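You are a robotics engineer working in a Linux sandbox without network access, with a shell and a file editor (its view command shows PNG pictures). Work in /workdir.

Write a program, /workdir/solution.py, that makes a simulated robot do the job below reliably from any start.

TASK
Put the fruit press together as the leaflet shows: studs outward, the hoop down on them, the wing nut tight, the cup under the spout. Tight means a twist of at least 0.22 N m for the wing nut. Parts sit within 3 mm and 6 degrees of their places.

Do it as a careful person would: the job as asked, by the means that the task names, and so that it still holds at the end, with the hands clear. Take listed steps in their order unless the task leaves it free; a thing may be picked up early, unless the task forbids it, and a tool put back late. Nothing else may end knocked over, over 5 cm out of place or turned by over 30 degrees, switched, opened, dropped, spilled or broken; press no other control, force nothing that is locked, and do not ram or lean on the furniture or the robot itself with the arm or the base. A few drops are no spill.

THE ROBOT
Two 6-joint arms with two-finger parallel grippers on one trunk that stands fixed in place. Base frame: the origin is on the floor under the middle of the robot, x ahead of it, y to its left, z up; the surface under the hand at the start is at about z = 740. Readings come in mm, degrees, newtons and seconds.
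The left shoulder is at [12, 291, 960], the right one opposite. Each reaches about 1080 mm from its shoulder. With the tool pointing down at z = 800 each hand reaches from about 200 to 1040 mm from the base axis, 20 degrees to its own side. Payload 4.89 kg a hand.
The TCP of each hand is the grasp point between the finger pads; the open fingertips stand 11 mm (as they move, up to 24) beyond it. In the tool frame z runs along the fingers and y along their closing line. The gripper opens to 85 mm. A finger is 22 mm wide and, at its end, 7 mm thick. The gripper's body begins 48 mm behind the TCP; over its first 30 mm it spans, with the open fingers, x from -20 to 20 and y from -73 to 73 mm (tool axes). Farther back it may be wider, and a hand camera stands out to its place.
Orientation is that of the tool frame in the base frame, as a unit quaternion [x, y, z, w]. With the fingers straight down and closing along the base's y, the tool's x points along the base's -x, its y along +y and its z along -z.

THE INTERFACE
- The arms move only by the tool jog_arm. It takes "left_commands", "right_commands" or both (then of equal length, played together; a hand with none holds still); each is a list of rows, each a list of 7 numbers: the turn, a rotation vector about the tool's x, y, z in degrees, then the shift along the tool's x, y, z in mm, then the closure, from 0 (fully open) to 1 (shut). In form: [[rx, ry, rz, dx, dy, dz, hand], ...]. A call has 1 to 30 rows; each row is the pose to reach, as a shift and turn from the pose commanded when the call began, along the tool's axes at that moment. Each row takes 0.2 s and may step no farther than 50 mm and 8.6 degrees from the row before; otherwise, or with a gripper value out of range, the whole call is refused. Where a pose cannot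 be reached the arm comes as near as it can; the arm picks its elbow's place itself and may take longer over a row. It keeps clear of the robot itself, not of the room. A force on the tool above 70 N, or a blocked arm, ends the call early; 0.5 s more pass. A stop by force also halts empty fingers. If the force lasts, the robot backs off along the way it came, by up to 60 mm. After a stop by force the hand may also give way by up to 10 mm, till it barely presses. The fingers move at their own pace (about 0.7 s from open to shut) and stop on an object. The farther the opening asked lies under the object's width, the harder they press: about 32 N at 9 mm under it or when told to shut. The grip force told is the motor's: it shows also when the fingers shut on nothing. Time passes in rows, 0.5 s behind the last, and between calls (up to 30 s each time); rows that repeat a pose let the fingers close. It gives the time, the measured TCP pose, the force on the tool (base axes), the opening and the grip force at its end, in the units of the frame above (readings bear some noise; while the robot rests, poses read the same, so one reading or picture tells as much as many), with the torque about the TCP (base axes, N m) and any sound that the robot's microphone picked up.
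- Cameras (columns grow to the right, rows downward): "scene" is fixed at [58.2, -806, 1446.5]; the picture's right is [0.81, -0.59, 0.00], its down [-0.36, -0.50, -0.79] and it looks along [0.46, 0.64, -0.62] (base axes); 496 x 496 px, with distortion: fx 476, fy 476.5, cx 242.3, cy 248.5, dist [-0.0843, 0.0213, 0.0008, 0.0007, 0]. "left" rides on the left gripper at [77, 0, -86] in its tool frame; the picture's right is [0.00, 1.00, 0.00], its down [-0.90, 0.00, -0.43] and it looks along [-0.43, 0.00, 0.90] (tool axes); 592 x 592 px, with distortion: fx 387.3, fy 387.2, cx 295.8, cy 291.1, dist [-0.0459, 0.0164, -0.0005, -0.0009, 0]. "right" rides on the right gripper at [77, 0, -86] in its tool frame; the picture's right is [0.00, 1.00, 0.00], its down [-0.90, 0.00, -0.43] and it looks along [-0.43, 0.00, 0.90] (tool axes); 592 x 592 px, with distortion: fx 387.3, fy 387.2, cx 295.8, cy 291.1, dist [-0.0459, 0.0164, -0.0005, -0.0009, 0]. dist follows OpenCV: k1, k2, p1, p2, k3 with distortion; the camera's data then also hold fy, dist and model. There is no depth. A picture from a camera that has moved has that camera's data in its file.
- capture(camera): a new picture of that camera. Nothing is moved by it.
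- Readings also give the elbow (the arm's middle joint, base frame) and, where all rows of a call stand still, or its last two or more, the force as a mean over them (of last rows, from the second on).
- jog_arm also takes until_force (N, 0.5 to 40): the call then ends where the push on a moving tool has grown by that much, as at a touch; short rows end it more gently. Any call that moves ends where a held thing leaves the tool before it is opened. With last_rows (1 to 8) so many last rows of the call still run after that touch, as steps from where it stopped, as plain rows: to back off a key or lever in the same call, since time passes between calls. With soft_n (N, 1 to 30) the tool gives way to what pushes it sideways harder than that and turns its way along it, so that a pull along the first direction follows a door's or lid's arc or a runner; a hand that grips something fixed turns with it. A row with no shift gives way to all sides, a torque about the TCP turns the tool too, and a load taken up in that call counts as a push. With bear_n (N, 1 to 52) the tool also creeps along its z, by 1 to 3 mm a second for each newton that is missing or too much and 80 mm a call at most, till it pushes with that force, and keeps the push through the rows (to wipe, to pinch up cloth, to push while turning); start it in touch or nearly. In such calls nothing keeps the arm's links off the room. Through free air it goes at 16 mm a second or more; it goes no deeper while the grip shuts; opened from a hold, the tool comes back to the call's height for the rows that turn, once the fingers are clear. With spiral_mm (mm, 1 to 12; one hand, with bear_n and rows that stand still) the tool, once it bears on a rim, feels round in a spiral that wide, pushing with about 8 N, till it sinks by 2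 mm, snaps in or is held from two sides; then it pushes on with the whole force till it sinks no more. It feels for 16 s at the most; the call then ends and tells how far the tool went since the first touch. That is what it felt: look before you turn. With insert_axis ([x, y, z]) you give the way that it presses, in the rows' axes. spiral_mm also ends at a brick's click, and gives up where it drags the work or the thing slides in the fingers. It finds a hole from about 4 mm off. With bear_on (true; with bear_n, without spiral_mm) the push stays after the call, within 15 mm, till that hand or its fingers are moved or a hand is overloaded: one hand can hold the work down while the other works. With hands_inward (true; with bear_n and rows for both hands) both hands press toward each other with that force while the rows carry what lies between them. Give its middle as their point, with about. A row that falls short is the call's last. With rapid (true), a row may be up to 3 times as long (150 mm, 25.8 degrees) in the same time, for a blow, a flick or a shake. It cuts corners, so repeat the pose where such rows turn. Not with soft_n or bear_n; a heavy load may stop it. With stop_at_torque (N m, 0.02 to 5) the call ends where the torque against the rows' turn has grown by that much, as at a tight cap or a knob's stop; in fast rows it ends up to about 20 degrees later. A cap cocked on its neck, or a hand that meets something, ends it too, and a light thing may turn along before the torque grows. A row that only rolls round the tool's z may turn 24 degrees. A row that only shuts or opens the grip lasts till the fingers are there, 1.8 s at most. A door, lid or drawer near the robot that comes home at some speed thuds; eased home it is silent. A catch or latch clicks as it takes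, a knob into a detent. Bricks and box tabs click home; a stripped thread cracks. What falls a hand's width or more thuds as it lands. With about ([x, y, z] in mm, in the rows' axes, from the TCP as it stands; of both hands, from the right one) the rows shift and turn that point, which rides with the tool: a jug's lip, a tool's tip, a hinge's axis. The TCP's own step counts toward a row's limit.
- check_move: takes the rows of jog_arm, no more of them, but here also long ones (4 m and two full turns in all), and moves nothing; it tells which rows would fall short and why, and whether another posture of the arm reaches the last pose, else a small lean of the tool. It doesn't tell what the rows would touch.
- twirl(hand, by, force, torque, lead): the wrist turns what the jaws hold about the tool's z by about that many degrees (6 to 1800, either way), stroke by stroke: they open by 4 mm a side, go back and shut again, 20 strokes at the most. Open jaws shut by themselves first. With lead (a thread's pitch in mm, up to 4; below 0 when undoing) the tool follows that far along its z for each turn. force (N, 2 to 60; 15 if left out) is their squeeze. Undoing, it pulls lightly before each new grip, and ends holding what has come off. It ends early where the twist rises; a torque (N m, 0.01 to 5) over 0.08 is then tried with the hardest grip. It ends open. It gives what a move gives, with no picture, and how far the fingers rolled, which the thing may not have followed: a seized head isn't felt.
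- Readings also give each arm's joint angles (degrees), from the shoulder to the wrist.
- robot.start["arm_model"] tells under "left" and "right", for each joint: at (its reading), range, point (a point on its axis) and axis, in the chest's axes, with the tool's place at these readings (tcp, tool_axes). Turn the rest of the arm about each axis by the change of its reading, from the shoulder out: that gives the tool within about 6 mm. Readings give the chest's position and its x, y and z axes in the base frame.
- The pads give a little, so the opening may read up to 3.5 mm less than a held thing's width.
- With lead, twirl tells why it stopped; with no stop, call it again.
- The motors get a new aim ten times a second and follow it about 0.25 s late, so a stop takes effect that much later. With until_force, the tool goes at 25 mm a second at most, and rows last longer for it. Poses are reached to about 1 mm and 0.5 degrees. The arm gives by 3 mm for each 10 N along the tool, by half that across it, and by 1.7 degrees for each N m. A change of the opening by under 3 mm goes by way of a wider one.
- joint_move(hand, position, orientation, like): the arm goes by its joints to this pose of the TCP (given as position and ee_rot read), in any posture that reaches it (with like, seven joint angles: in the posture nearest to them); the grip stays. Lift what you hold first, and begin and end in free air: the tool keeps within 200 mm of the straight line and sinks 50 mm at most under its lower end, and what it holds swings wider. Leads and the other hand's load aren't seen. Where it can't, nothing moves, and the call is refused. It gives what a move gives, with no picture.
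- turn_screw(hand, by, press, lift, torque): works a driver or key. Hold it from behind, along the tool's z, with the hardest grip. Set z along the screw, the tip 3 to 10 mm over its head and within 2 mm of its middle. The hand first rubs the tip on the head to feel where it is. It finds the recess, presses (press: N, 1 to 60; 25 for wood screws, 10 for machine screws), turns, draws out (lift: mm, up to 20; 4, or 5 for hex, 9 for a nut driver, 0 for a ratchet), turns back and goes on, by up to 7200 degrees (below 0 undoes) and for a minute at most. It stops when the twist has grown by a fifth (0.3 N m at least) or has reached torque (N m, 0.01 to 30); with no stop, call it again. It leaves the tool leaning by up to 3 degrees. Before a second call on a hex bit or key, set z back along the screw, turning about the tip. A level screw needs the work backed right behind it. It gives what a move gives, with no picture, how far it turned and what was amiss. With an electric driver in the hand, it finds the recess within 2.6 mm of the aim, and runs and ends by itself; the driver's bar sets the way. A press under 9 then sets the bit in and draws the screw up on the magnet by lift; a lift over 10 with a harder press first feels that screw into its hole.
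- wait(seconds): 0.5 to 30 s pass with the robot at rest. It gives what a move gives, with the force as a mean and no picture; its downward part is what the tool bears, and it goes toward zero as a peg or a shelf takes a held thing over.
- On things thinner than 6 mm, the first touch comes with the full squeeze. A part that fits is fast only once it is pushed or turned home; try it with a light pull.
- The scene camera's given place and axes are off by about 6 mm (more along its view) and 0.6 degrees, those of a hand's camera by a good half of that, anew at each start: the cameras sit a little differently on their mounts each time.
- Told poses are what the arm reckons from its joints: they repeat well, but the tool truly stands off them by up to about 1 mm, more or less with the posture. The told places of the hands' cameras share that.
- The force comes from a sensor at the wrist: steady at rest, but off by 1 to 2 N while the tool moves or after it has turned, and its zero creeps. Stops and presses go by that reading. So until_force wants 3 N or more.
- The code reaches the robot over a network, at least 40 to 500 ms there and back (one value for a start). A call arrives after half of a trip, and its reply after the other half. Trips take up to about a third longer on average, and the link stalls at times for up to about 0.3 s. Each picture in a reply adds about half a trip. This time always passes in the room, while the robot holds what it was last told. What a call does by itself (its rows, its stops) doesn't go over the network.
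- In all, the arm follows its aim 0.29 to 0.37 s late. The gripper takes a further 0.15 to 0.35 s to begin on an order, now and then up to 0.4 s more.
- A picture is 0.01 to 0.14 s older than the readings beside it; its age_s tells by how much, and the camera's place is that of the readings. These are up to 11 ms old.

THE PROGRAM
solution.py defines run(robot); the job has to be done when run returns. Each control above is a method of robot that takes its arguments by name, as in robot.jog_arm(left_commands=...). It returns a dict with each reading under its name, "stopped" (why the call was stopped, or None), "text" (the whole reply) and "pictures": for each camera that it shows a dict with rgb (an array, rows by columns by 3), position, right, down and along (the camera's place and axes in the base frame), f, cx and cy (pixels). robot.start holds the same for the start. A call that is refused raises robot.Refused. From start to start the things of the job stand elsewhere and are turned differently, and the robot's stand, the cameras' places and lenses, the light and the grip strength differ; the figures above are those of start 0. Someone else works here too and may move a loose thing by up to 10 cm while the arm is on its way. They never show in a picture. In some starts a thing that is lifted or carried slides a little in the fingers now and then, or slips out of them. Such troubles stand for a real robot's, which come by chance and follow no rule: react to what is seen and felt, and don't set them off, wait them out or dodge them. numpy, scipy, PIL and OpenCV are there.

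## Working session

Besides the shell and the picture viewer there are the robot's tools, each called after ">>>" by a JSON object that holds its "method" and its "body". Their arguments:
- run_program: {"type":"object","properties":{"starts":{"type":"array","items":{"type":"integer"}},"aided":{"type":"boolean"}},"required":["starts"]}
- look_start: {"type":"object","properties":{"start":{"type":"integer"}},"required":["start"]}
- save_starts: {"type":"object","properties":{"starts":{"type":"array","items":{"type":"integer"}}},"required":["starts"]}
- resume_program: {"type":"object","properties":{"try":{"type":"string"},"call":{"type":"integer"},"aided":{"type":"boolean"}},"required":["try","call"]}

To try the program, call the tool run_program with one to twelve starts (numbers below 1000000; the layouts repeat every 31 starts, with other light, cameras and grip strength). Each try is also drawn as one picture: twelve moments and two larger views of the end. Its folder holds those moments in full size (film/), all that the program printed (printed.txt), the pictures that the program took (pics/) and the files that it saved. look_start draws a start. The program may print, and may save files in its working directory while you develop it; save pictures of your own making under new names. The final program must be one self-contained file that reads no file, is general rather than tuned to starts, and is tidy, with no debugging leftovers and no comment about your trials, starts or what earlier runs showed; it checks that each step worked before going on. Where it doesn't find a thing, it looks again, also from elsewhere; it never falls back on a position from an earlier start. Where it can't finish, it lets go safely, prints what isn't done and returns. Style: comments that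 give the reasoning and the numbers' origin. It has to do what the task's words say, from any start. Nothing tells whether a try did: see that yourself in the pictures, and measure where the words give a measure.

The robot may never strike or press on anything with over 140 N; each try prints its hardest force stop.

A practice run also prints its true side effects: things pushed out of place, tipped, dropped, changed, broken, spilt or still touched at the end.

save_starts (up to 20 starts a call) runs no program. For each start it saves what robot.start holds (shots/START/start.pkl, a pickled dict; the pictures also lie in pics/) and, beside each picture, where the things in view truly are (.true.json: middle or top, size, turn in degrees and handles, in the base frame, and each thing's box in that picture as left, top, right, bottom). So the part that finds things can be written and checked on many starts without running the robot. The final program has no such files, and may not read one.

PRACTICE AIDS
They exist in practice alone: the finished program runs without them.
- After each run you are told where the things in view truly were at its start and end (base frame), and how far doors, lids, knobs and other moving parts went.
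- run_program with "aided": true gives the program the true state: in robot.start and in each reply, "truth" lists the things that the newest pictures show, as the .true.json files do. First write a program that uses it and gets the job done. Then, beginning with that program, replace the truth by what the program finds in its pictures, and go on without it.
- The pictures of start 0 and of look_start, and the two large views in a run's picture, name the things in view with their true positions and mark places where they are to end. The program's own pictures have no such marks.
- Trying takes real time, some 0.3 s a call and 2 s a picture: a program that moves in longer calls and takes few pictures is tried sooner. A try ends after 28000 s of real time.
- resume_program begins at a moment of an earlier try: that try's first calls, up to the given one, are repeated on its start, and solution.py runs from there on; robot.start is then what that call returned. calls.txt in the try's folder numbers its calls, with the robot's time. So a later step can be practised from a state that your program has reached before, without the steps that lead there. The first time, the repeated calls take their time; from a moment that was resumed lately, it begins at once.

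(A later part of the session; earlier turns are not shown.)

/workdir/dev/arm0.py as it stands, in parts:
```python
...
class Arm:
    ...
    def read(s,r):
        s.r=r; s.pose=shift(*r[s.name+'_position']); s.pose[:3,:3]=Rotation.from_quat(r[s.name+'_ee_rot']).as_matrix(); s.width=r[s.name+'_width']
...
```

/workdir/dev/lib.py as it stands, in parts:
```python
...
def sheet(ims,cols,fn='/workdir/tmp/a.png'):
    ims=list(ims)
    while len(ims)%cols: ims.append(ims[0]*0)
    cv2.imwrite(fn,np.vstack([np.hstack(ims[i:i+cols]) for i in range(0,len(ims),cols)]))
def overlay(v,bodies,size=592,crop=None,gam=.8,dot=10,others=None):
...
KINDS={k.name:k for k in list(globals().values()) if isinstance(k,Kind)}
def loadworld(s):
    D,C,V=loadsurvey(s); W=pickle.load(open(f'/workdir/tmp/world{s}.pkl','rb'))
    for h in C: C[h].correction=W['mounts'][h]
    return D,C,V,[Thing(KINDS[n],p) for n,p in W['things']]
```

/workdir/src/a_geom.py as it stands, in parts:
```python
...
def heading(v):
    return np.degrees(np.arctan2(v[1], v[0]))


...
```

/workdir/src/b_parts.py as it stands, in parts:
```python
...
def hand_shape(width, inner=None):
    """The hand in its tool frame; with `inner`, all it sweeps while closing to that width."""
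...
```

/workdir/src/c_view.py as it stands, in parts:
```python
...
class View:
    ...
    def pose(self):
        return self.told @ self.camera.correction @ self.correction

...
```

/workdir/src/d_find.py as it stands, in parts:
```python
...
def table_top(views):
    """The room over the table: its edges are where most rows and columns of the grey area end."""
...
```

```bash
cd /workdir; cat src/d_find.py
```

```text
# --------------------------------------------------------------------------
# Finding things: colour says where a thing can be, edge directions rank the
# poses there, and the best of these are fitted and must be well confirmed.
# --------------------------------------------------------------------------

GRID = 4.0  # mm; about three pixels from a viewing distance
SEEN = 0.4  # share of confirmed edges; a true pose has 0.5 to 0.8, chance under 0.3


def yaws(kind, rest=np.eye(4), fold=None):
    """The rest turned about the vertical, in steps that move its ends by about 7 mm."""
    fold = kind.fold if fold is None else fold
    if fold == 0:
        return [rest]
    reach = norm(apply(rest, kind.shape.corners - kind.shape.centre)[:, :2]).max()
    count = int(np.ceil(2 * np.pi * reach / 7.5 / fold))
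    return [turn(Z, 360 / fold * k / count) @ rest for k in range(count)]


def colour_share(views, covers, colour, low, cells, farthest=800):
    """For each cell of a grid, the share of the pictures that show the colour there."""
    nx, ny, nz = cells
    votes, voters = np.zeros((2, nz, nx, ny), np.float32)
    rows, columns = np.ogrid[:nx, :ny]
    for view, cover in zip(views, covers):
        both = np.dstack([cv2.dilate(view.likeness(colour), np.ones((5, 5))), cover])
        matrix = view.matrix
        for k in range(nz):
            warp = np.c_[GRID * matrix[:, 1], GRID * matrix[:, 0], apply(matrix, low + GRID * k * Z)]
            layer = cv2.warpPerspective(both, warp, (ny, nx), flags=cv2.INTER_NEAREST | cv2.WARP_INVERSE_MAP)
            depth = warp[2, 0] * columns + warp[2, 1] * rows + warp[2, 2]
            sees = (depth > 40) & (depth < np.minimum(layer[..., 1], farthest))
            votes[k] += sees * layer[..., 0]
            voters[k] += sees
    return np.moveaxis(votes / (voters + 0.05), 0, 2)


def plan_view(views, colour, height, farthest):
    """The colour's share on a level plane over all that the arms reach, and that plane's corner."""
    low = np.array([0, -1100, height])
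    cells = int(1400 / GRID), int(2200 / GRID), 1
    return colour_share(views, [view.cover([]) for view in views], colour, low, cells, farthest)[..., 0], low


def table_top(views):
    """The room over the table: its edges are where most rows and columns of the grey area end."""
    share, low = plan_view(views, "grey", TABLE, 900)
    bare = cv2.morphologyEx(np.uint8(share > 0.6), cv2.MORPH_OPEN, np.ones((3, 3)))
    labels = cv2.connectedComponents(bare)[1]
    sizes = np.bincount(labels.ravel(), bare.ravel())
    top = sizes[labels] >= 0.5 * sizes.max()
    edges = []
    for axis, area in enumerate((top, top.T)):
        area = area[:, area.any(0)]
        first, last = (np.convolve(np.bincount(a.argmax(0), minlength=3), (1, 2, 1), "same").argmax() for a in (area, area[::-1]))
        edges += [low[axis] + GRID * first, low[axis] + GRID * (len(area) - 1 - last)]
    return Body(Shape(200).box(*edges, TABLE - 100, TABLE + 400).finish(), np.eye(4))


def best_poses(views, covers, kind, rotation, places, count=30):
    """The best poses among the places, by how well edges in the pictures run along the thing's."""
    shape = kind.shape
    points, tangents, side_a, side_b = (apply(rotation, v[kind.edges]).astype(np.float32) for v in
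                                        (shape.points, shape.tangents, shape.side_a, shape.side_b))
    total, seen = np.zeros((2, len(places)))
    for view, cover in zip(views, covers):
        pixels, depths = view.project(places + points.mean(0))
        size = view.lens[0, 0] * shape.radius / 2 / np.maximum(depths, 1)
        inside = np.all(abs(pixels - view.lens[:2, 2]) < view.lens[:2, 2] + size[:, None], 1)
        live = np.flatnonzero(inside & (depths > 60) & (total + 5 > 0.3 * seen))
        if len(live) == 0:
            continue
        matrix = view.matrix.astype(np.float32)
        ahead = tangents @ matrix[:, :3].T
        for batch in np.array_split(live, len(live) // 2000 + 1):
            to_eye = (view.eye - places[batch]).astype(np.float32)
            rays = apply(matrix, places[batch].astype(np.float32))[:, None] + points @ matrix[:, :3].T
            pixels = rays[..., :2] / np.maximum(rays[..., 2:], 1)
            visible = (rays[..., 2] < lookup(cover, pixels)) & (
                (to_eye @ side_a.T > np.sum(points * side_a, 1)) | (to_eye @ side_b.T > np.sum(points * side_b, 1)))
            dx, dy = (ahead[:, k] - pixels[..., k] * ahead[:, 2] for k in (0, 1))
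            grain = lookup(view.grain, pixels)
            along = (grain[..., 0] * (dy * dy - dx * dx) - 2 * grain[..., 1] * dx * dy) / (dx * dx + dy * dy + 1)
            total[batch] += np.sum(along * visible, 1)
            seen[batch] += visible.sum(1)
    score = total / (seen + 40)
    best = []
    while len(best) < count and len(score) and score.max() > 0.12:
        place = places[score.argmax()]
        best.append((score.max(), shift(*place) @ rotation))
        score[norm(places - place) < 2.5 * GRID] = 0
    return best


class Search:
    """Looks for things within a box over the table, in a set of pictures."""

    def __init__(self, views, known, low, high, table):
        self.views, self.known, self.table = views, list(known), table
        self.low = np.array(low, float)
        self.cells = np.ceil((np.array(high) - self.low) / GRID).astype(int) + 1
        self.covers = [view.cover(self.known) for view in views]
        self.wood = colour_share(self.views, self.covers, "wood", self.low, self.cells)
        self.explain(self.known)

    def explain(self, bodies):
        """Known things take up their room, hide what is behind, and their edges speak for nothing else."""
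        cells = np.argwhere(self.wood > 0.3)
        points = self.low + GRID * cells
        taken = self.table.distance(points, 50) > 25
        for body in bodies:
            taken |= body.distance(points, 1) < 0.1
        self.wood[tuple(cells[taken].T)] = 0
        for view, cover in zip(self.views, self.covers):
            np.minimum(cover, view.cover(bodies), out=cover)
            for match in (m for body in bodies for m in matches(body, [view], self.known, 2)):
                step = 0.65 * match.body.shape.spacing * match.body.shape.tangents[match.which] @ match.body.pose[:3, :3].T
                ends = view.project(np.stack([match.points() - step, match.points() + step], 1))[0]
                cv2.polylines(cover, list(np.round(ends).astype(np.int32)), False, 0, 3)

    def confirmed(self, thing):
        """Whether two pictures or more show the thing's edges, and in all directions: rails alone won't do."""
        shown, due, witnesses = np.zeros((3, 3)), np.eye(3), 0
        for match in matches(thing, best_views(thing, self.views), self.known, 3):
            slopes, weights = match.slopes(np.eye(4))[:, :3], match.residuals(1.2)[1]
            shown += slopes.T @ (slopes * weights[:, None])
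            due += slopes.T @ (slopes * match.lengths[:, None])
            witnesses += weights.sum() > 0.3 * match.lengths.sum() + 5
        thing.weakest = np.linalg.eigvals(np.linalg.solve(due, shown)).real.min()
        return witnesses > 1 and thing.weakest > 0.3

    def places(self, kind, rotation, level):
        """Where the thing can be, turned that way and standing on that level."""
        height = level - apply(rotation, kind.shape.corners)[:, 2].min()
        if kind.colour is None:
            places = np.r_[self.low[:2], height] + GRID * np.argwhere(np.ones((*self.cells[:2], 1)))
            return places[self.table.distance(places, 50) < 0]
        skin = apply(rotation, kind.skin)
        layer = max(0, int(round((height + skin[0, 2] - self.low[2]) / GRID)))
        places = np.r_[self.low[:2] - skin[0, :2], height] + GRID * np.argwhere(self.wood[:, :, layer:layer + 1] > 0.45)
        lack = np.zeros(len(places))
        for n, point in enumerate(skin):
            cell = np.clip(np.round((places + point - self.low) / GRID).astype(int), 0, self.cells - 1)
            lack += 1 - self.wood[tuple(cell.T)]
            keep = lack < 0.7 + 0.17 * n
            places, lack = places[keep], lack[keep]
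        return places

    def find(self, kind, count, rotations, levels, play=STANDING):
        """Up to `count` well confirmed things that run into nothing."""
        ranked = [each for rotation in rotations for level in levels
                  for each in best_poses(self.views, self.covers, kind, rotation, self.places(kind, rotation, level))]
        tried, spots = [], []
        for _, pose in sorted(ranked, key=lambda each: -each[0])[:1500]:
            thing = Thing(kind, pose)
            if sum(norm(thing.centre - spot) < 20 for spot in spots) < 3 and self.free(thing, 5):
                spots.append(thing.centre)
                settle(thing, self.views, self.known, play, (7, 3))
                tried.append(thing)
                if len(tried) >= 4 * count + 5:
                    break
        found = []
        for thing in sorted(tried, key=lambda each: -each.support):
            if len(found) < count and thing.support > SEEN and self.free(thing, 3) and self.confirmed(thing):
                found.append(thing)
                self.known.append(thing)
                self.explain([thing])
        self.rejected = max([t.support for t in tried if t not in found and self.free(t, 3) and self.confirmed(t)] + [0])
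        return found

    def free(self, thing, slack):
        """Whether the thing can be there: within nothing, and borne by something."""
        if thing.bottom < TABLE - slack or self.table.distance(thing.centre[None], 50)[0] > 20:
            return False
        if any(thing.overlap(other) > slack or norm(thing.centre - other.centre) < 8 for other in self.known):
            return False
        return thing.bottom < TABLE + 2 * slack or any(o.distance(thing.cloud, 9).min() < 2 * slack for o in self.known)

    def standing(self, kind, count):
        return self.find(kind, count, yaws(kind), (TABLE, TABLE + 10) if kind is STAVE else (TABLE,))

    def fallen(self, kind, count, levels):
        """Things in any other attitude: lying flat, and failing that, propped on something."""
        found = []
        for tilts, spins in kind.tumbles:
            if len(found) < count:
                rests = [turn(X, tilt) @ turn(Z, spin) for tilt in tilts for spin in spins]
                rotations = [rotation for rest in rests for rotation in yaws(kind, rest, 1)]
                found += self.find(kind, count - len(found), rotations, levels, ANYHOW)
        return found


def best_views(body, views, count=5):
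    """The pictures that show most of the body, and from closest."""
    points = body.cloud[::len(body.shape.cloud) // 20]
    worth = [view.shows(points).mean() / norm(view.eye - body.centre) for view in views]
    return [views[i] for i in np.argsort(worth)[::-1][:count] if worth[i] > 0.3 * max(worth)]


def settle(thing, views, others, play, reaches, frame=None):
    """Fit the thing to the pictures; of a stave, try all four ways round."""
    views = best_views(thing, views)
    fit([thing], views, others, play, reaches, frame)
    thing.support = support(thing, views, others)
    if thing.kind is STAVE and thing.support > 0.25:
        first, results = thing.pose, []
        for k, flip in enumerate(STAVE_FLIPS):
            thing.pose = first @ flip
            if k:
                fit([thing], views, others, play, (5, 3), frame)
            share = support(thing, views, others)
            # Earlier evidence speaks for the way it was; and a stud cannot be in the table.
            merit = (10 * share + sum(stud_evidence(thing, view, others) for view in views)
                     + (k == 0) * min(thing.lead, 3) - 0.5 * max(0, TABLE - 1.5 - thing.bottom))
            results.append((merit, share, thing.pose))
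        results.sort(key=lambda each: -each[0])
        _, thing.support, thing.pose = results[0]
        thing.lead = results[0][0] - results[1][0]


def red_disc(views):
    """Where the pictures show most of a red disc as big as the tray, and how much of it."""
    red, low = plan_view(views, "red", TABLE + TRAY_FLOOR + 6, 3000)
    disc = cv2.getStructuringElement(cv2.MORPH_ELLIPSE, (int(220 / GRID),) * 2).astype(np.float32)
    share = cv2.filter2D(red, -1, disc / disc.sum(), borderType=cv2.BORDER_CONSTANT)
    best = np.argwhere(share >= share.max() - 0.02).mean(0)
    return low + GRID * np.r_[best, 0], share.max()


def press_in(view, near):
    """The press as one picture shows it, or None."""
    covers = [view.cover([])]
    steps = np.arange(-32, 33, GRID)
    places = np.array([(near[0] + x, near[1] + y, TABLE) for x in steps for y in steps])
    ranked = [each for rotation in yaws(PRESS) for each in best_poses([view], covers, PRESS, rotation, places, 2)]
    tried = [Thing(PRESS, pose) for _, pose in sorted(ranked, key=lambda each: -each[0])[:5]]
    for press in tried:
        settle(press, [view], [], (8, 8, 8, 0.6, 0.6, 10), (10, 6, 3))
    return max((press for press in tried if press.support > SEEN), key=lambda press: press.support, default=None)


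def calibrate(sightings):
    """One pose of the press, and the cameras' mounts, that explain how each picture shows it.

    A mount's error turns with the hand and the press does not, so pictures
    from several sides tell them apart.
    """
    views = [view for view, _ in sightings]
    adjust = with_cameras(views)
    plays = np.ravel([STANDING] + [each.play for each in adjust])
    points = PRESS.shape.points[PRESS.edges]
    seen = np.array([view.project(apply(press.pose, points))[0] for view, press in sightings])
    start = upright(sightings[0][1].pose)
    press = Thing(PRESS, start)

    def misfit(steps):
        press.pose = start @ twist(steps[:6])
        for each, step in zip(adjust, steps[6:].reshape(-1, 6)):
            each.correction = twist(step)
        errors = [view.project(apply(press.pose, points))[0] for view in views] - seen
        return np.r_[errors.ravel() / EDGE_NOISE, steps / plays]

    misfit(least_squares(misfit, 0 * plays, x_scale=plays).x)
    fit([press], views, [], STANDING, (4, 3), adjust=adjust)
    return press


def with_cameras(views):
    return list({view.camera: None for view in views}) + views
```

```bash
cd /workdir; cat dev/lib.py; echo ------; cat dev/arm0.py; echo ------; cat dev/e4.py; echo -----; cat tmp/d2.py; echo ----
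```

```text
import sys,pickle,time,glob,os
for f in sorted(glob.glob('/workdir/src/[a-z]_*.py')): exec(compile(open(f).read(),f,'exec'))
np.set_printoptions(suppress=True,precision=2,linewidth=160)
def sheet(ims,cols,fn='/workdir/tmp/a.png'):
    ims=list(ims)
    while len(ims)%cols: ims.append(ims[0]*0)
    cv2.imwrite(fn,np.vstack([np.hstack(ims[i:i+cols]) for i in range(0,len(ims),cols)]))
def overlay(v,bodies,size=592,crop=None,gam=.8,dot=10,others=None):
    c,s=np.array([296,296.]),296
    if crop is not None: c=v.project(np.array(crop[:3],float))[0]; s=crop[3]*387/norm(v.eye-crop[:3])
    k=size/(2*s); M=np.array([[-k,0,size/2+k*c[0]],[0,-k,size/2+k*c[1]]])
    im=cv2.warpAffine((255*(v.image[:,:,::-1]/255.)**gam).astype(np.uint8),M,(size,size),flags=cv2.INTER_CUBIC)
    for i,b in enumerate(bodies):
        for m in matches(b,[v],others or bodies,2):
            for p in m.pixels@M[:,:2].T+M[:,2]: cv2.circle(im,(int(p[0]*16),int(p[1]*16)),dot,[(0,255,0),(255,255,0),(255,0,255),(255,100,50)][i%4],-1,cv2.LINE_AA,4)
    return im
def loadsurvey(s):
    D=pickle.load(open(sorted(glob.glob(f'/workdir/runs/0[01][089]_start{s}/log.pkl'))[0],'rb'))
    C={h:Camera() for h in HANDS}; V=[]
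    for l in D['log']:
        T=np.eye(4); T[:3,3],T[:3,:3]=l['pose']
        V.append(View(l['pic'],C[l['h']],Body(hand_shape(85),T)))
    return D,C,V
KINDS={k.name:k for k in list(globals().values()) if isinstance(k,Kind)}
def loadworld(s):
    D,C,V=loadsurvey(s); W=pickle.load(open(f'/workdir/tmp/world{s}.pkl','rb'))
    for h in C: C[h].correction=W['mounts'][h]
    return D,C,V,[Thing(KINDS[n],p) for n,p in W['things']]
------
import time,pickle
DOWN=turn(Y,180)
UPPER_ARM,FOREARM,WRIST_LINK,TOOL_LENGTH,WRIST_OFFSET=425.,392.2,100.,242.,134.
class Arm:
    def __init__(s,robot,name):
        s.robot,s.name=robot,name; s.side=1 if name=='left' else -1
        s.base=np.array([60,420*s.side,960.]); s.read(robot.start); s.aim=s.pose; s.closure=0.
    def read(s,r):
        s.r=r; s.pose=shift(*r[s.name+'_position']); s.pose[:3,:3]=Rotation.from_quat(r[s.name+'_ee_rot']).as_matrix(); s.width=r[s.name+'_width']
    def posture(s,pose):
        w=pose[:3,3]-TOOL_LENGTH*pose[:3,2]-s.base
        out=np.sqrt(max(w[0]**2+w[1]**2-WRIST_OFFSET**2,1.))
        pan=heading(w)+s.side*np.degrees(np.arctan2(WRIST_OFFSET,out))
        pitch,lean,roll=Rotation.from_matrix((turn(Z,-pan)@pose@DOWN)[:3,:3]).as_euler('YXZ',degrees=True)
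        p=np.radians(pitch)
        return np.array([pan,out-WRIST_LINK*np.cos(p),w[2]+WRIST_LINK*np.sin(p),pitch,lean,roll])
    def tool(s,q):
        return shift(*s.base)@turn(Z,q[0])@shift(q[1],-s.side*WRIST_OFFSET,q[2])@turn(Y,q[3])@shift(WRIST_LINK)@turn(X,q[4])@turn(Z,q[5])@DOWN@shift(z=TOOL_LENGTH)
    def rows(s,poses):
        return [[float(x) for x in (*rotvec(d),*d[:3,3],s.closure)] for d in (inverse(s.aim)@p for p in poses)]
    def jog(s,poses,v=False,**kw):
        s.read(s.robot.jog_arm(**{s.name+'_commands':s.rows(poses)},**kw)); s.aim=poses[-1]
        d,a=gap(s.aim,s.pose)
        if v: print(s.name,s.aim[:3,3].round(1),(s.pose[:3,3]-s.aim[:3,3]).round(2),rotvec(s.pose@inverse(s.aim)).round(2),s.r[s.name+'_wrist_force'],s.width,s.r['clock'])
        if s.r['stopped'] or d>3 or a>2:
            print('OFF',d,a,s.r['text'].split('chest axes')[1][60:]); s.aim=s.pose
            if 'until_force' not in kw: raise Trouble('off')
    def go(s,pose,v=False,hold=1):
        a,b=s.posture(s.aim),s.posture(pose)
        for n in range(1,200):
            ps=[s.tool(a+(b-a)*k/n) for k in range(n+1)]
            if all(g[0]<48 and g[1]<8.3 for g in map(gap,ps,ps[1:])): break
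        ps=ps[1:]+[pose]*hold
        for i in range(0,len(ps),20): s.jog(ps[i:i+20],v)
    def check(s,pose):
        a,b=s.posture(s.aim),s.posture(pose)
        return s.robot.check_move(**{s.name+'_commands':s.rows([s.tool(a+(b-a)*k/3) for k in (1,2,3)])})['text']
def viewpose(t,dist,yaw,pitch):
    return shift(*t)@turn(Z,yaw)@turn(Y,-pitch)@shift(z=dist)@turn(Y,15)@DOWN@shift(-77,0,86)
------
def look_at(a,t,dist,yaw,pitch):
    c=[]
    for dy in range(-120,121,10):
        for p in range(5,66,5):
            for dd in (1,.85):
                T=viewpose(t,dist*dd,yaw+dy,p); q=a.posture(T)
                if 175<np.hypot(q[1],q[2])<805 and abs(q[5])<165:
                    c.append((angle((turn(Z,yaw)@turn(Y,-pitch))[:3,2],(turn(Z,yaw+dy)@turn(Y,-p))[:3,2])+.15*abs(dy)+(1-dd)*40,len(c),T))
    return min(c)[2]
def run(robot):
    L,R=Arm(robot,'left'),Arm(robot,'right'); t0=time.time(); log=[]; truth={}
    def note(r):
        for t in r.get('truth',[]): truth[(t['name'],tuple(t['centre']))]=dict(t,at=len(log))
    note(robot.start)
    p=[t for t in robot.start['truth'] if t['name']=='press base'][0]; S=np.array(p['centre'][:2]+[0])+[0,38,0]
    def shot(tag,a,t,*k):
        a.go(look_at(a,S+t,*k))
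        r=robot.capture(camera=a.name); log.append(dict(tag=tag,h=a.name,pic=r['pictures'][a.name],pose=(a.pose[:3,3],a.pose[:3,:3]),w=a.width)); note(r)
    park=lambda a:a.go(shift(430,S[1]+a.side*470,1100)@DOWN)
    park(R)
    for a in (L,R):
        s=a.side
        for k in ((330,-90*s,30),(330,0,12),(330,70*s,35)): shot('press',a,[0,-10,815],*k)
        V=[([-190,40,770],430,-40,22),([-150,260,770],450,-100,28),([70,260,770],450,-25,20),([50,460,770],450,25,20),([-140,400,770],450,90,28),([-170,470,770],450,0,15),([-170,230,770],450,15,15)] if s>0 else \
          [([-190,-140,760],430,-20,15),([70,-300,760],450,25,18),([60,-500,760],450,-25,18),([-100,-380,760],460,-80,25),([-170,-460,760],450,10,15)]
        for k in V: shot('survey',a,*k)
        park(a)
    pickle.dump(dict(log=log,truth=list(truth.values()),start=robot.start),open('log.pkl','wb'))
    print('REAL',t0,time.time()-t0)
-----
exec(open('/workdir/dev/lib.py').read())
cv2.setNumThreads(1)
for s in sys.argv[1:]:
    t0=time.time()
    D,C,V=loadsurvey(s)
    p=[t for t in D['truth'] if t['name']=='press base'][0]
    T=shift(*p['centre'][:2],TABLE)@turn(Z,p['yaw'])@shift(-36)
    st=D['start']; V0=[View(st['pictures']['scene'],Camera())]
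    for h in HANDS:
        P=shift(*st[h+'_position']); P[:3,:3]=Rotation.from_quat(st[h+'_ee_rot']).as_matrix(); V0.append(View(st['pictures'][h],C[h],Body(hand_shape(85),P)))
    g,sh=red_disc(V0)
    si=[(v,press_in(v,red_disc([v])[0])) for v in V[:3]+V[10:13]]
    su=[round(float(b.support),2) if b else None for a,b in si]
    press=calibrate([x for x in si if x[1]])
    fit([press],V,[],STANDING,(6,4,3),adjust=with_cameras(V))
    if 0: print('  press',(g-T[:3,3])[:2].round(),'%.2f'%sh,min(x or 0 for x in su),untwist(inverse(T)@press.pose)[[0,1,5]].round(1),'%.2f'%support(press,V[:3]+V[10:13],[])[0],[untwist(c.correction).round(1) for c in C.values()],round(time.time()-t0))
    S=press.pose[:3,3]; out=[s]
    se=Search(V,[press],S+[100,-200,0],S+[320,200,0],table_top(V))
    lf=se.find(LEAFLET,1,[turn(Z,a) for a in np.arange(-24,24.1,1.5)],[TABLE])
    if not lf: out+=['leaf',[( (t.pose[:2,3]-S[:2]).round(),round(rotvec(t.pose)[2]),round(float(t.support),2)) for t in lf],'%.2f'%se.rejected]
    tb=table_top(V); lo,hi=tb.shape.corners.min(0),tb.shape.corners.max(0); 
    se=Search(V,se.known,[lo[0]-24,lo[1],TABLE+2],[lf[0].pose[0,3]+120,hi[1],TABLE+116],tb)
    for kind in (HOOP,PLATE,CUP,RACK,BOARD,PLAIN,NOTCHED,STAVE,NUT):
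        f=se.standing(kind,kind.count)
        out+=['%s%s %.2f,%.2f/%.2f'%(kind.name[:3],'' if len(f)==kind.count else '!%d'%len(f),min([t.support for t in f]+[9]),min([t.weakest for t in f]+[9]),se.rejected)]
    m0=[untwist(c.correction) for c in C.values()]; K=[t for t in se.known if t.kind is not LEAFLET]; fit(K,V,K,STANDING,(4,3),adjust=with_cameras(V)); out+=[untwist(inverse(T)@press.pose)[[0,1,5]].round(1)]
    n=10-sum(t.kind is STAVE for t in se.known); t1=time.time()
    if n:
        f=se.fallen(STAVE,n,[TABLE,TABLE+10]); out+=['\n   FALLEN',n,[(t.centre.round(),t.pose[2,:3].round(2),round(float(t.support),2),round(float(t.weakest),2),round(float(t.lead),2)) for t in f],'%.2f'%se.rejected]
    out+=['lead %.2f'%min(t.lead for t in se.known if t.pose[2,2]>.9 and t.kind is STAVE),'t %.0f %.0f'%(t1-t0,time.time()-t1)]
    e=[(min([999]+[norm(k.centre-t['centre']) for k in se.known if k.kind.name[-4:]==t['name'][-4:]]),t) for t in D['truth'] if t['name']!='press base']
    out+=['err %.1f'%np.median([a for a,t in e])]+[(round(float(a),1),t['name'][-5:],t['tilt']) for a,t in e if a>3.2]
    print(*out,flush=True)
    pickle.dump(dict(things=[(t.kind.name,t.pose) for t in se.known],mounts={h:c.correction for h,c in C.items()}),open(f'tmp/world{s}.pkl','wb'))
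----
```

```bash
cd /workdir; cat > tmp/v1.py <<'E'
exec(open('/workdir/dev/lib.py').read())
D,C,V,W=loadworld(0)
sheet([overlay(V[i],W,500,dot=5) for i in (0,3,4,5,13,14)],3)
for t in W: print(t.kind.name,t.pose[:3,3].round(),round(heading(t.pose[:,0])))
print(D['start'].keys()); print(D['start']['text'][:1500])
E
python tmp/v1.py; cat dev/e5.py; ls runs; ls runs/010_start0; cat runs/010_start0/calls.txt | head -20
```

```text
press [591. -40. 740.] -87
leaflet [756.  54. 740.] -6
hoop [614. 288. 740.] -6
pressure plate [362.  -8. 740.] -11
cup [ 371. -209.  740.] 0
rack [412. 265. 740.] 90
half-round board [ 461. -368.  740.] -86
half-round board [ 377. -432.  740.] 35
plain block [ 557. -544.  740.] 97
plain block [ 609. -321.  740.] 50
notched block [ 684. -416.  740.] 88
notched block [ 790. -361.  740.] 26
stave [607. 136. 740.] -66
stave [547. 459. 740.] -110
stave [554. 143. 740.] -93
stave [367.  93. 740.] -63
stave [489. 382. 740.] -95
stave [360. 450. 740.] 81
stave [507. 117. 740.] 73
stave [421. 474. 740.] 64
stave [409. 272. 750.] -98
stave [468. 325. 740.] -74
wing nut [ 366. -299.  740.] 169
dict_keys(['stopped', 'text', 'clock', 'left_position', 'left_ee_rot', 'left_wrist_force', 'left_wrist_torque', 'left_width', 'left_grip_force', 'left_joint angles', 'left_elbow', 'right_position', 'right_ee_rot', 'right_wrist_force', 'right_wrist_torque', 'right_width', 'right_grip_force', 'right_joint angles', 'right_elbow', 'chest position', 'chest axes', 'truth', 'pictures', 'arm_model'])
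clock: 0.0
left_position: [552.9, 92.0, 1000.8]
left_ee_rot: [0.0, 1.0, 0.0, 0.0]
left_wrist_force: [0.0, 0.0, 0.0]
left_wrist_torque: [0.0, 0.0, 0.0]
left_width: 85.1
left_grip_force: 0.1
left_joint angles: [20.5, 14.5, 0.0, 94.7, 109.2, 90.0, 20.5]
left_elbow: [156.8, 376.0, 1371.0]
right_position: [628.6, -387.9, 1054.2]
right_ee_rot: [0.0, 1.0, -0.001, 0.0]
right_wrist_force: [0.0, 0.0, 0.0]
right_wrist_torque: [0.0, 0.0, 0.0]
right_width: 85.1
right_grip_force: 0.0
right_joint angles: [-10.3, 9.5, 0.0, 92.6, 102.2, 90.1, -10.3]
right_elbow: [131.0, -426.0, 1379.0]
chest position: [-0.1, 0.1, 959.9]
chest axes: [[1.0, -0.0002, 0.0], [0.0002, 1.0, 0.0], [0.0, 0.0, 1.0]]
def run(robot):
    L,R=Arm(robot,'left'),Arm(robot,'right'); log=[]
    S=np.array([765,5,0.])
    R.go(shift(430,-470,1100)@DOWN)
    a=L
    for k,hold in (((330,-90,30),0),((330,0,12),1),((330,70,35),0),((330,0,12),2)):
        a.go(viewpose(S+[0,-10,815],*k),hold=hold); T=a.pose
        p=[robot.capture(camera=a.name)['pictures'][a.name]]
        a.read(robot.wait(seconds=1))
        p+=[robot.capture(camera=a.name)['pictures'][a.name]]
        g=[np.float32(x['rgb'][100:340,150:440,1]) for x in p]
        print(hold,'shift px',np.round(cv2.phaseCorrelate(*g)[0],2),'tool moved',untwist(inverse(T)@a.pose).round(2),'vs aim',untwist(inverse(a.aim)@a.pose).round(2),[(apply(inverse(a.pose),x['position']).round(2),(np.array(x['along'])@a.pose[:3,:3]).round(4),(np.array(x['right'])@a.pose[:3,:3]).round(4)) for x in p],p[0]['along'],a.r['left_ee_rot'])
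002_start1
004_start0
006_start0
007_start0
008_start28
008_start6
008_start7
008_start8
009_start0
009_start1
009_start10
009_start12
009_start13
009_start16
009_start19
009_start2
009_start24
009_start26
009_start27
009_start3
010_start1ls: cannot access 'runs/010_start0': No such file or directory
cat: runs/010_start0/calls.txt: No such file or directory
```

View /workdir/tmp/a.png

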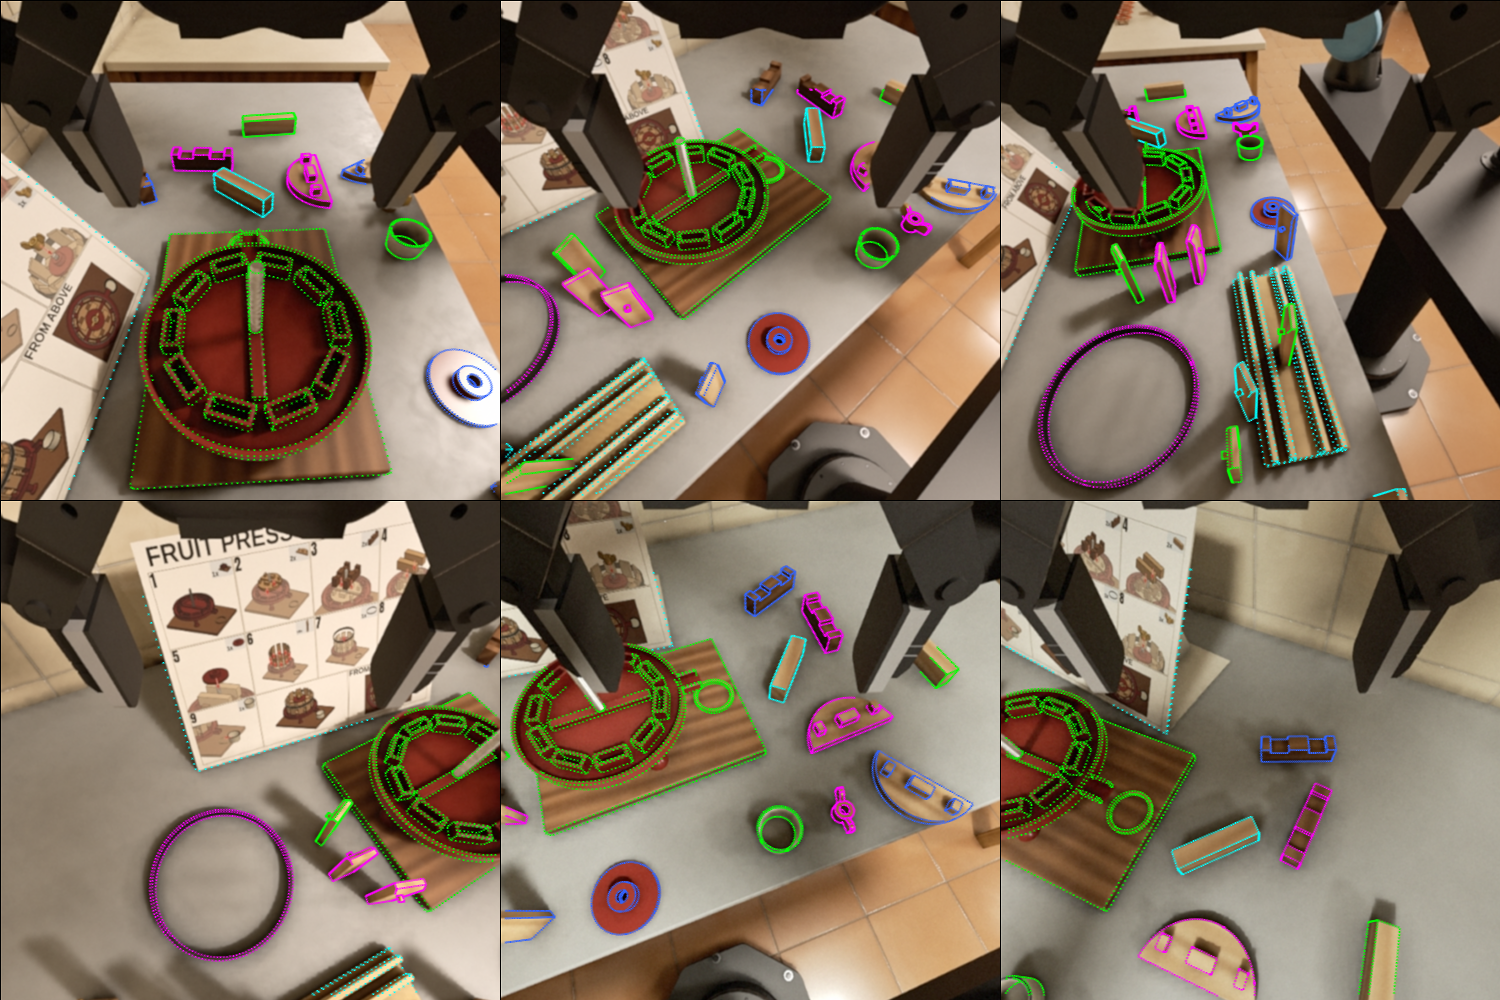

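```bash
cd /workdir; df -h . | tail -1; du -sh runs; ls runs/010_start1 runs/010_start1/pics | head -30; head -8 runs/010_start1/calls.txt; cat > tmp/v2.py <<'E'
exec(open('/workdir/dev/lib.py').read())
for s in (0,3,6,12,37,1029):
    st=pickle.load(open(f'shots/{s}/start.pkl','rb'))
    print(s,st['chest position'],st['left_position'],st['right_position'],st['left_ee_rot'],st['right_ee_rot'])
print(st['arm_model']['left'])
for s in (0,1,3,6,12,16,26):
    D,C,V,W=loadworld(s); tb=table_top(V); S=W[0].pose[:3,3]
    print(s,S,tb.shape.corners.min(0)[:2],tb.shape.corners.max(0)[:2],np.ptp(tb.shape.corners,axis=0), W[1].pose[:2,3])
f=sorted(glob.glob('runs/009_start26/pics/*.png')); print(f[:5])
for g in f[:5]:
    im=cv2.imread(g)[:,:,::-1]
    print(im.shape==D['log'][0]['pic']['rgb'].shape and (im==D['log'][0]['pic']['rgb']).all())
print({k:v for k,v in D['log'][0]['pic'].items() if k!='rgb'})
print([(k.name,len(k.shape.cloud)) for k in KINDS.values()],len(hand_shape(85).cloud))
E
python tmp/v2.py
```

```text
/dev/vda        252G  2.3G   79G   3% /
681M	runs
runs/010_start1:
calls.txt
film
film.png
pics
printed.txt
solution.py

runs/010_start1/pics:
000_left.json
000_left.png
000_right.json
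000_right.png
000_scene.json
000_scene.png
004_left.json
004_left.png
006_left.json
006_left.png
009_left.json
009_left.png
011_left.json
011_left.png
013_left.json
013_left.png
016_left.json
016_left.png
018_left.json
018_left.png
020_left.json
1 2.6 s jog_arm
2 5.7 s jog_arm
3 5.8 s capture
4 7.4 s wait
5 7.5 s capture
6 10.8 s jog_arm
7 10.9 s capture
8 12.5 s wait
0 [-0.1, 0.1, 959.9] [552.9, 92.0, 1000.8] [628.6, -387.9, 1054.2] [0.0, 1.0, 0.0, 0.0] [0.0, 1.0, -0.001, 0.0]
3 [-0.0, 0.1, 959.9] [608.2, 224.3, 1095.2] [587.2, -228.4, 1002.9] [0.0, 1.0, 0.0, 0.0] [0.001, 1.0, 0.001, 0.001]
6 [0.2, 0.1, 960.0] [641.6, 270.5, 1001.8] [561.5, -293.7, 1010.8] [0.0, 1.0, 0.0, 0.0] [0.0, 1.0, 0.0, 0.0]
12 [-0.1, 0.0, 959.9] [513.1, 387.6, 1020.0] [473.3, -26.8, 1100.1] [0.0, 1.0, -0.001, 0.0] [0.0, 1.0, 0.0, 0.0]
37 [-0.2, -0.1, 960.2] [529.7, 181.8, 1026.9] [578.4, -241.1, 1009.1] [0.002, 1.0, -0.002, 0.0] [0.0, 1.0, 0.0, -0.001]
1029 [-0.0, 0.0, 959.9] [581.6, 185.1, 1031.1] [496.9, -326.4, 1084.8] [-0.001, 1.0, 0.0, 0.001] [-0.001, 1.0, 0.0, 0.001]
{'at': [10.7, 10.61, 0.0, 94.92, 105.58, 90.0, 10.77], 'range': [[-170.0, 170.0], [-95.0, 112.0], [0.0, 0.0], [2.0, 164.0], [-66.0, 273.0], [-170.0, 170.0], [-175.0, 175.0]], 'point': [[60.0, 420.0, 0.0], [34.4, 284.4, 0.0], [34.4, 284.4, 0.0], [135.6, 398.6, 417.7], [506.7, 328.4, 312.8], [483.1, 203.6, 312.8], [581.5, 185.1, 212.9]], 'axis': [[0.0, 0.0, -1.0], [0.1857, 0.9826, 0.0], [0.0, 0.0, 0.0], [0.1857, 0.9826, 0.0], [-0.1857, -0.9826, 0.0], [0.9826, -0.1857, 0.001], [-0.001, 0.0002, 1.0]], 'slides': [False, False, False, False, False, False, False], 'tcp': [581.6, 185.0, 70.9], 'tool_axes': [[-1.0, -0.0011, -0.001], [-0.0011, 1.0, -0.0002], [0.001, -0.0002, -1.0]]}
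0 [590.57 -39.82 740.  ] [ 308. -800.] [1028.  696.] [ 720. 1496.  500.] [755.84  53.7 ]
1 [765.03   5.1  740.01] [ 508. -800.] [1232.  700.] [ 724. 1500.  500.] [1005.68  -32.96]
3 [795.44 -35.33 740.  ] [ 512. -800.] [1232.  700.] [ 720. 1500.  500.] [1007.06  -20.78]
6 [911.28 -65.22 740.  ] [ 660. -852.] [1380.  652.] [ 720. 1504.  500.] [1101.98 -188.2 ]
12 [570.14 233.58 740.  ] [ 260. -552.] [980. 948.] [ 720. 1500.  500.] [714.54 235.42]
16 [860.97 190.58 740.  ] [ 608. -600.] [1332.  900.] [ 724. 1500.  500.] [1070.28  146.15]
26 [469.45  80.03 740.  ] [ 208. -704.] [928. 800.] [ 720. 1504.  500.] [625.66  76.75]
['runs/009_start26/pics/000_left.png', 'runs/009_start26/pics/000_right.png', 'runs/009_start26/pics/000_scene.png', 'runs/009_start26/pics/004_left.png', 'runs/009_start26/pics/006_left.png']
False
False
False
True
False
{'position': array([ 468.9,  238.4, 1101.2]), 'right': array([1., 0., 0.]), 'down': array([ 0.  , -0.76,  0.65]), 'along': array([ 0.  , -0.65, -0.76]), 'f': 387.3, 'cx': 295.8, 'cy': 291.1, 'fy': 387.2, 'dist': array([-0.05,  0.02, -0.  , -0.  ,  0.  ]), 'model': 'radial', 'age_s': 0.049}
[('press', 5135), ('rack', 1239), ('leaflet', 803), ('half-round board', 1042), ('notched block', 764), ('plain block', 545), ('pressure plate', 756), ('stave', 590), ('hoop', 608), ('wing nut', 606), ('cup', 613)] 228
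```

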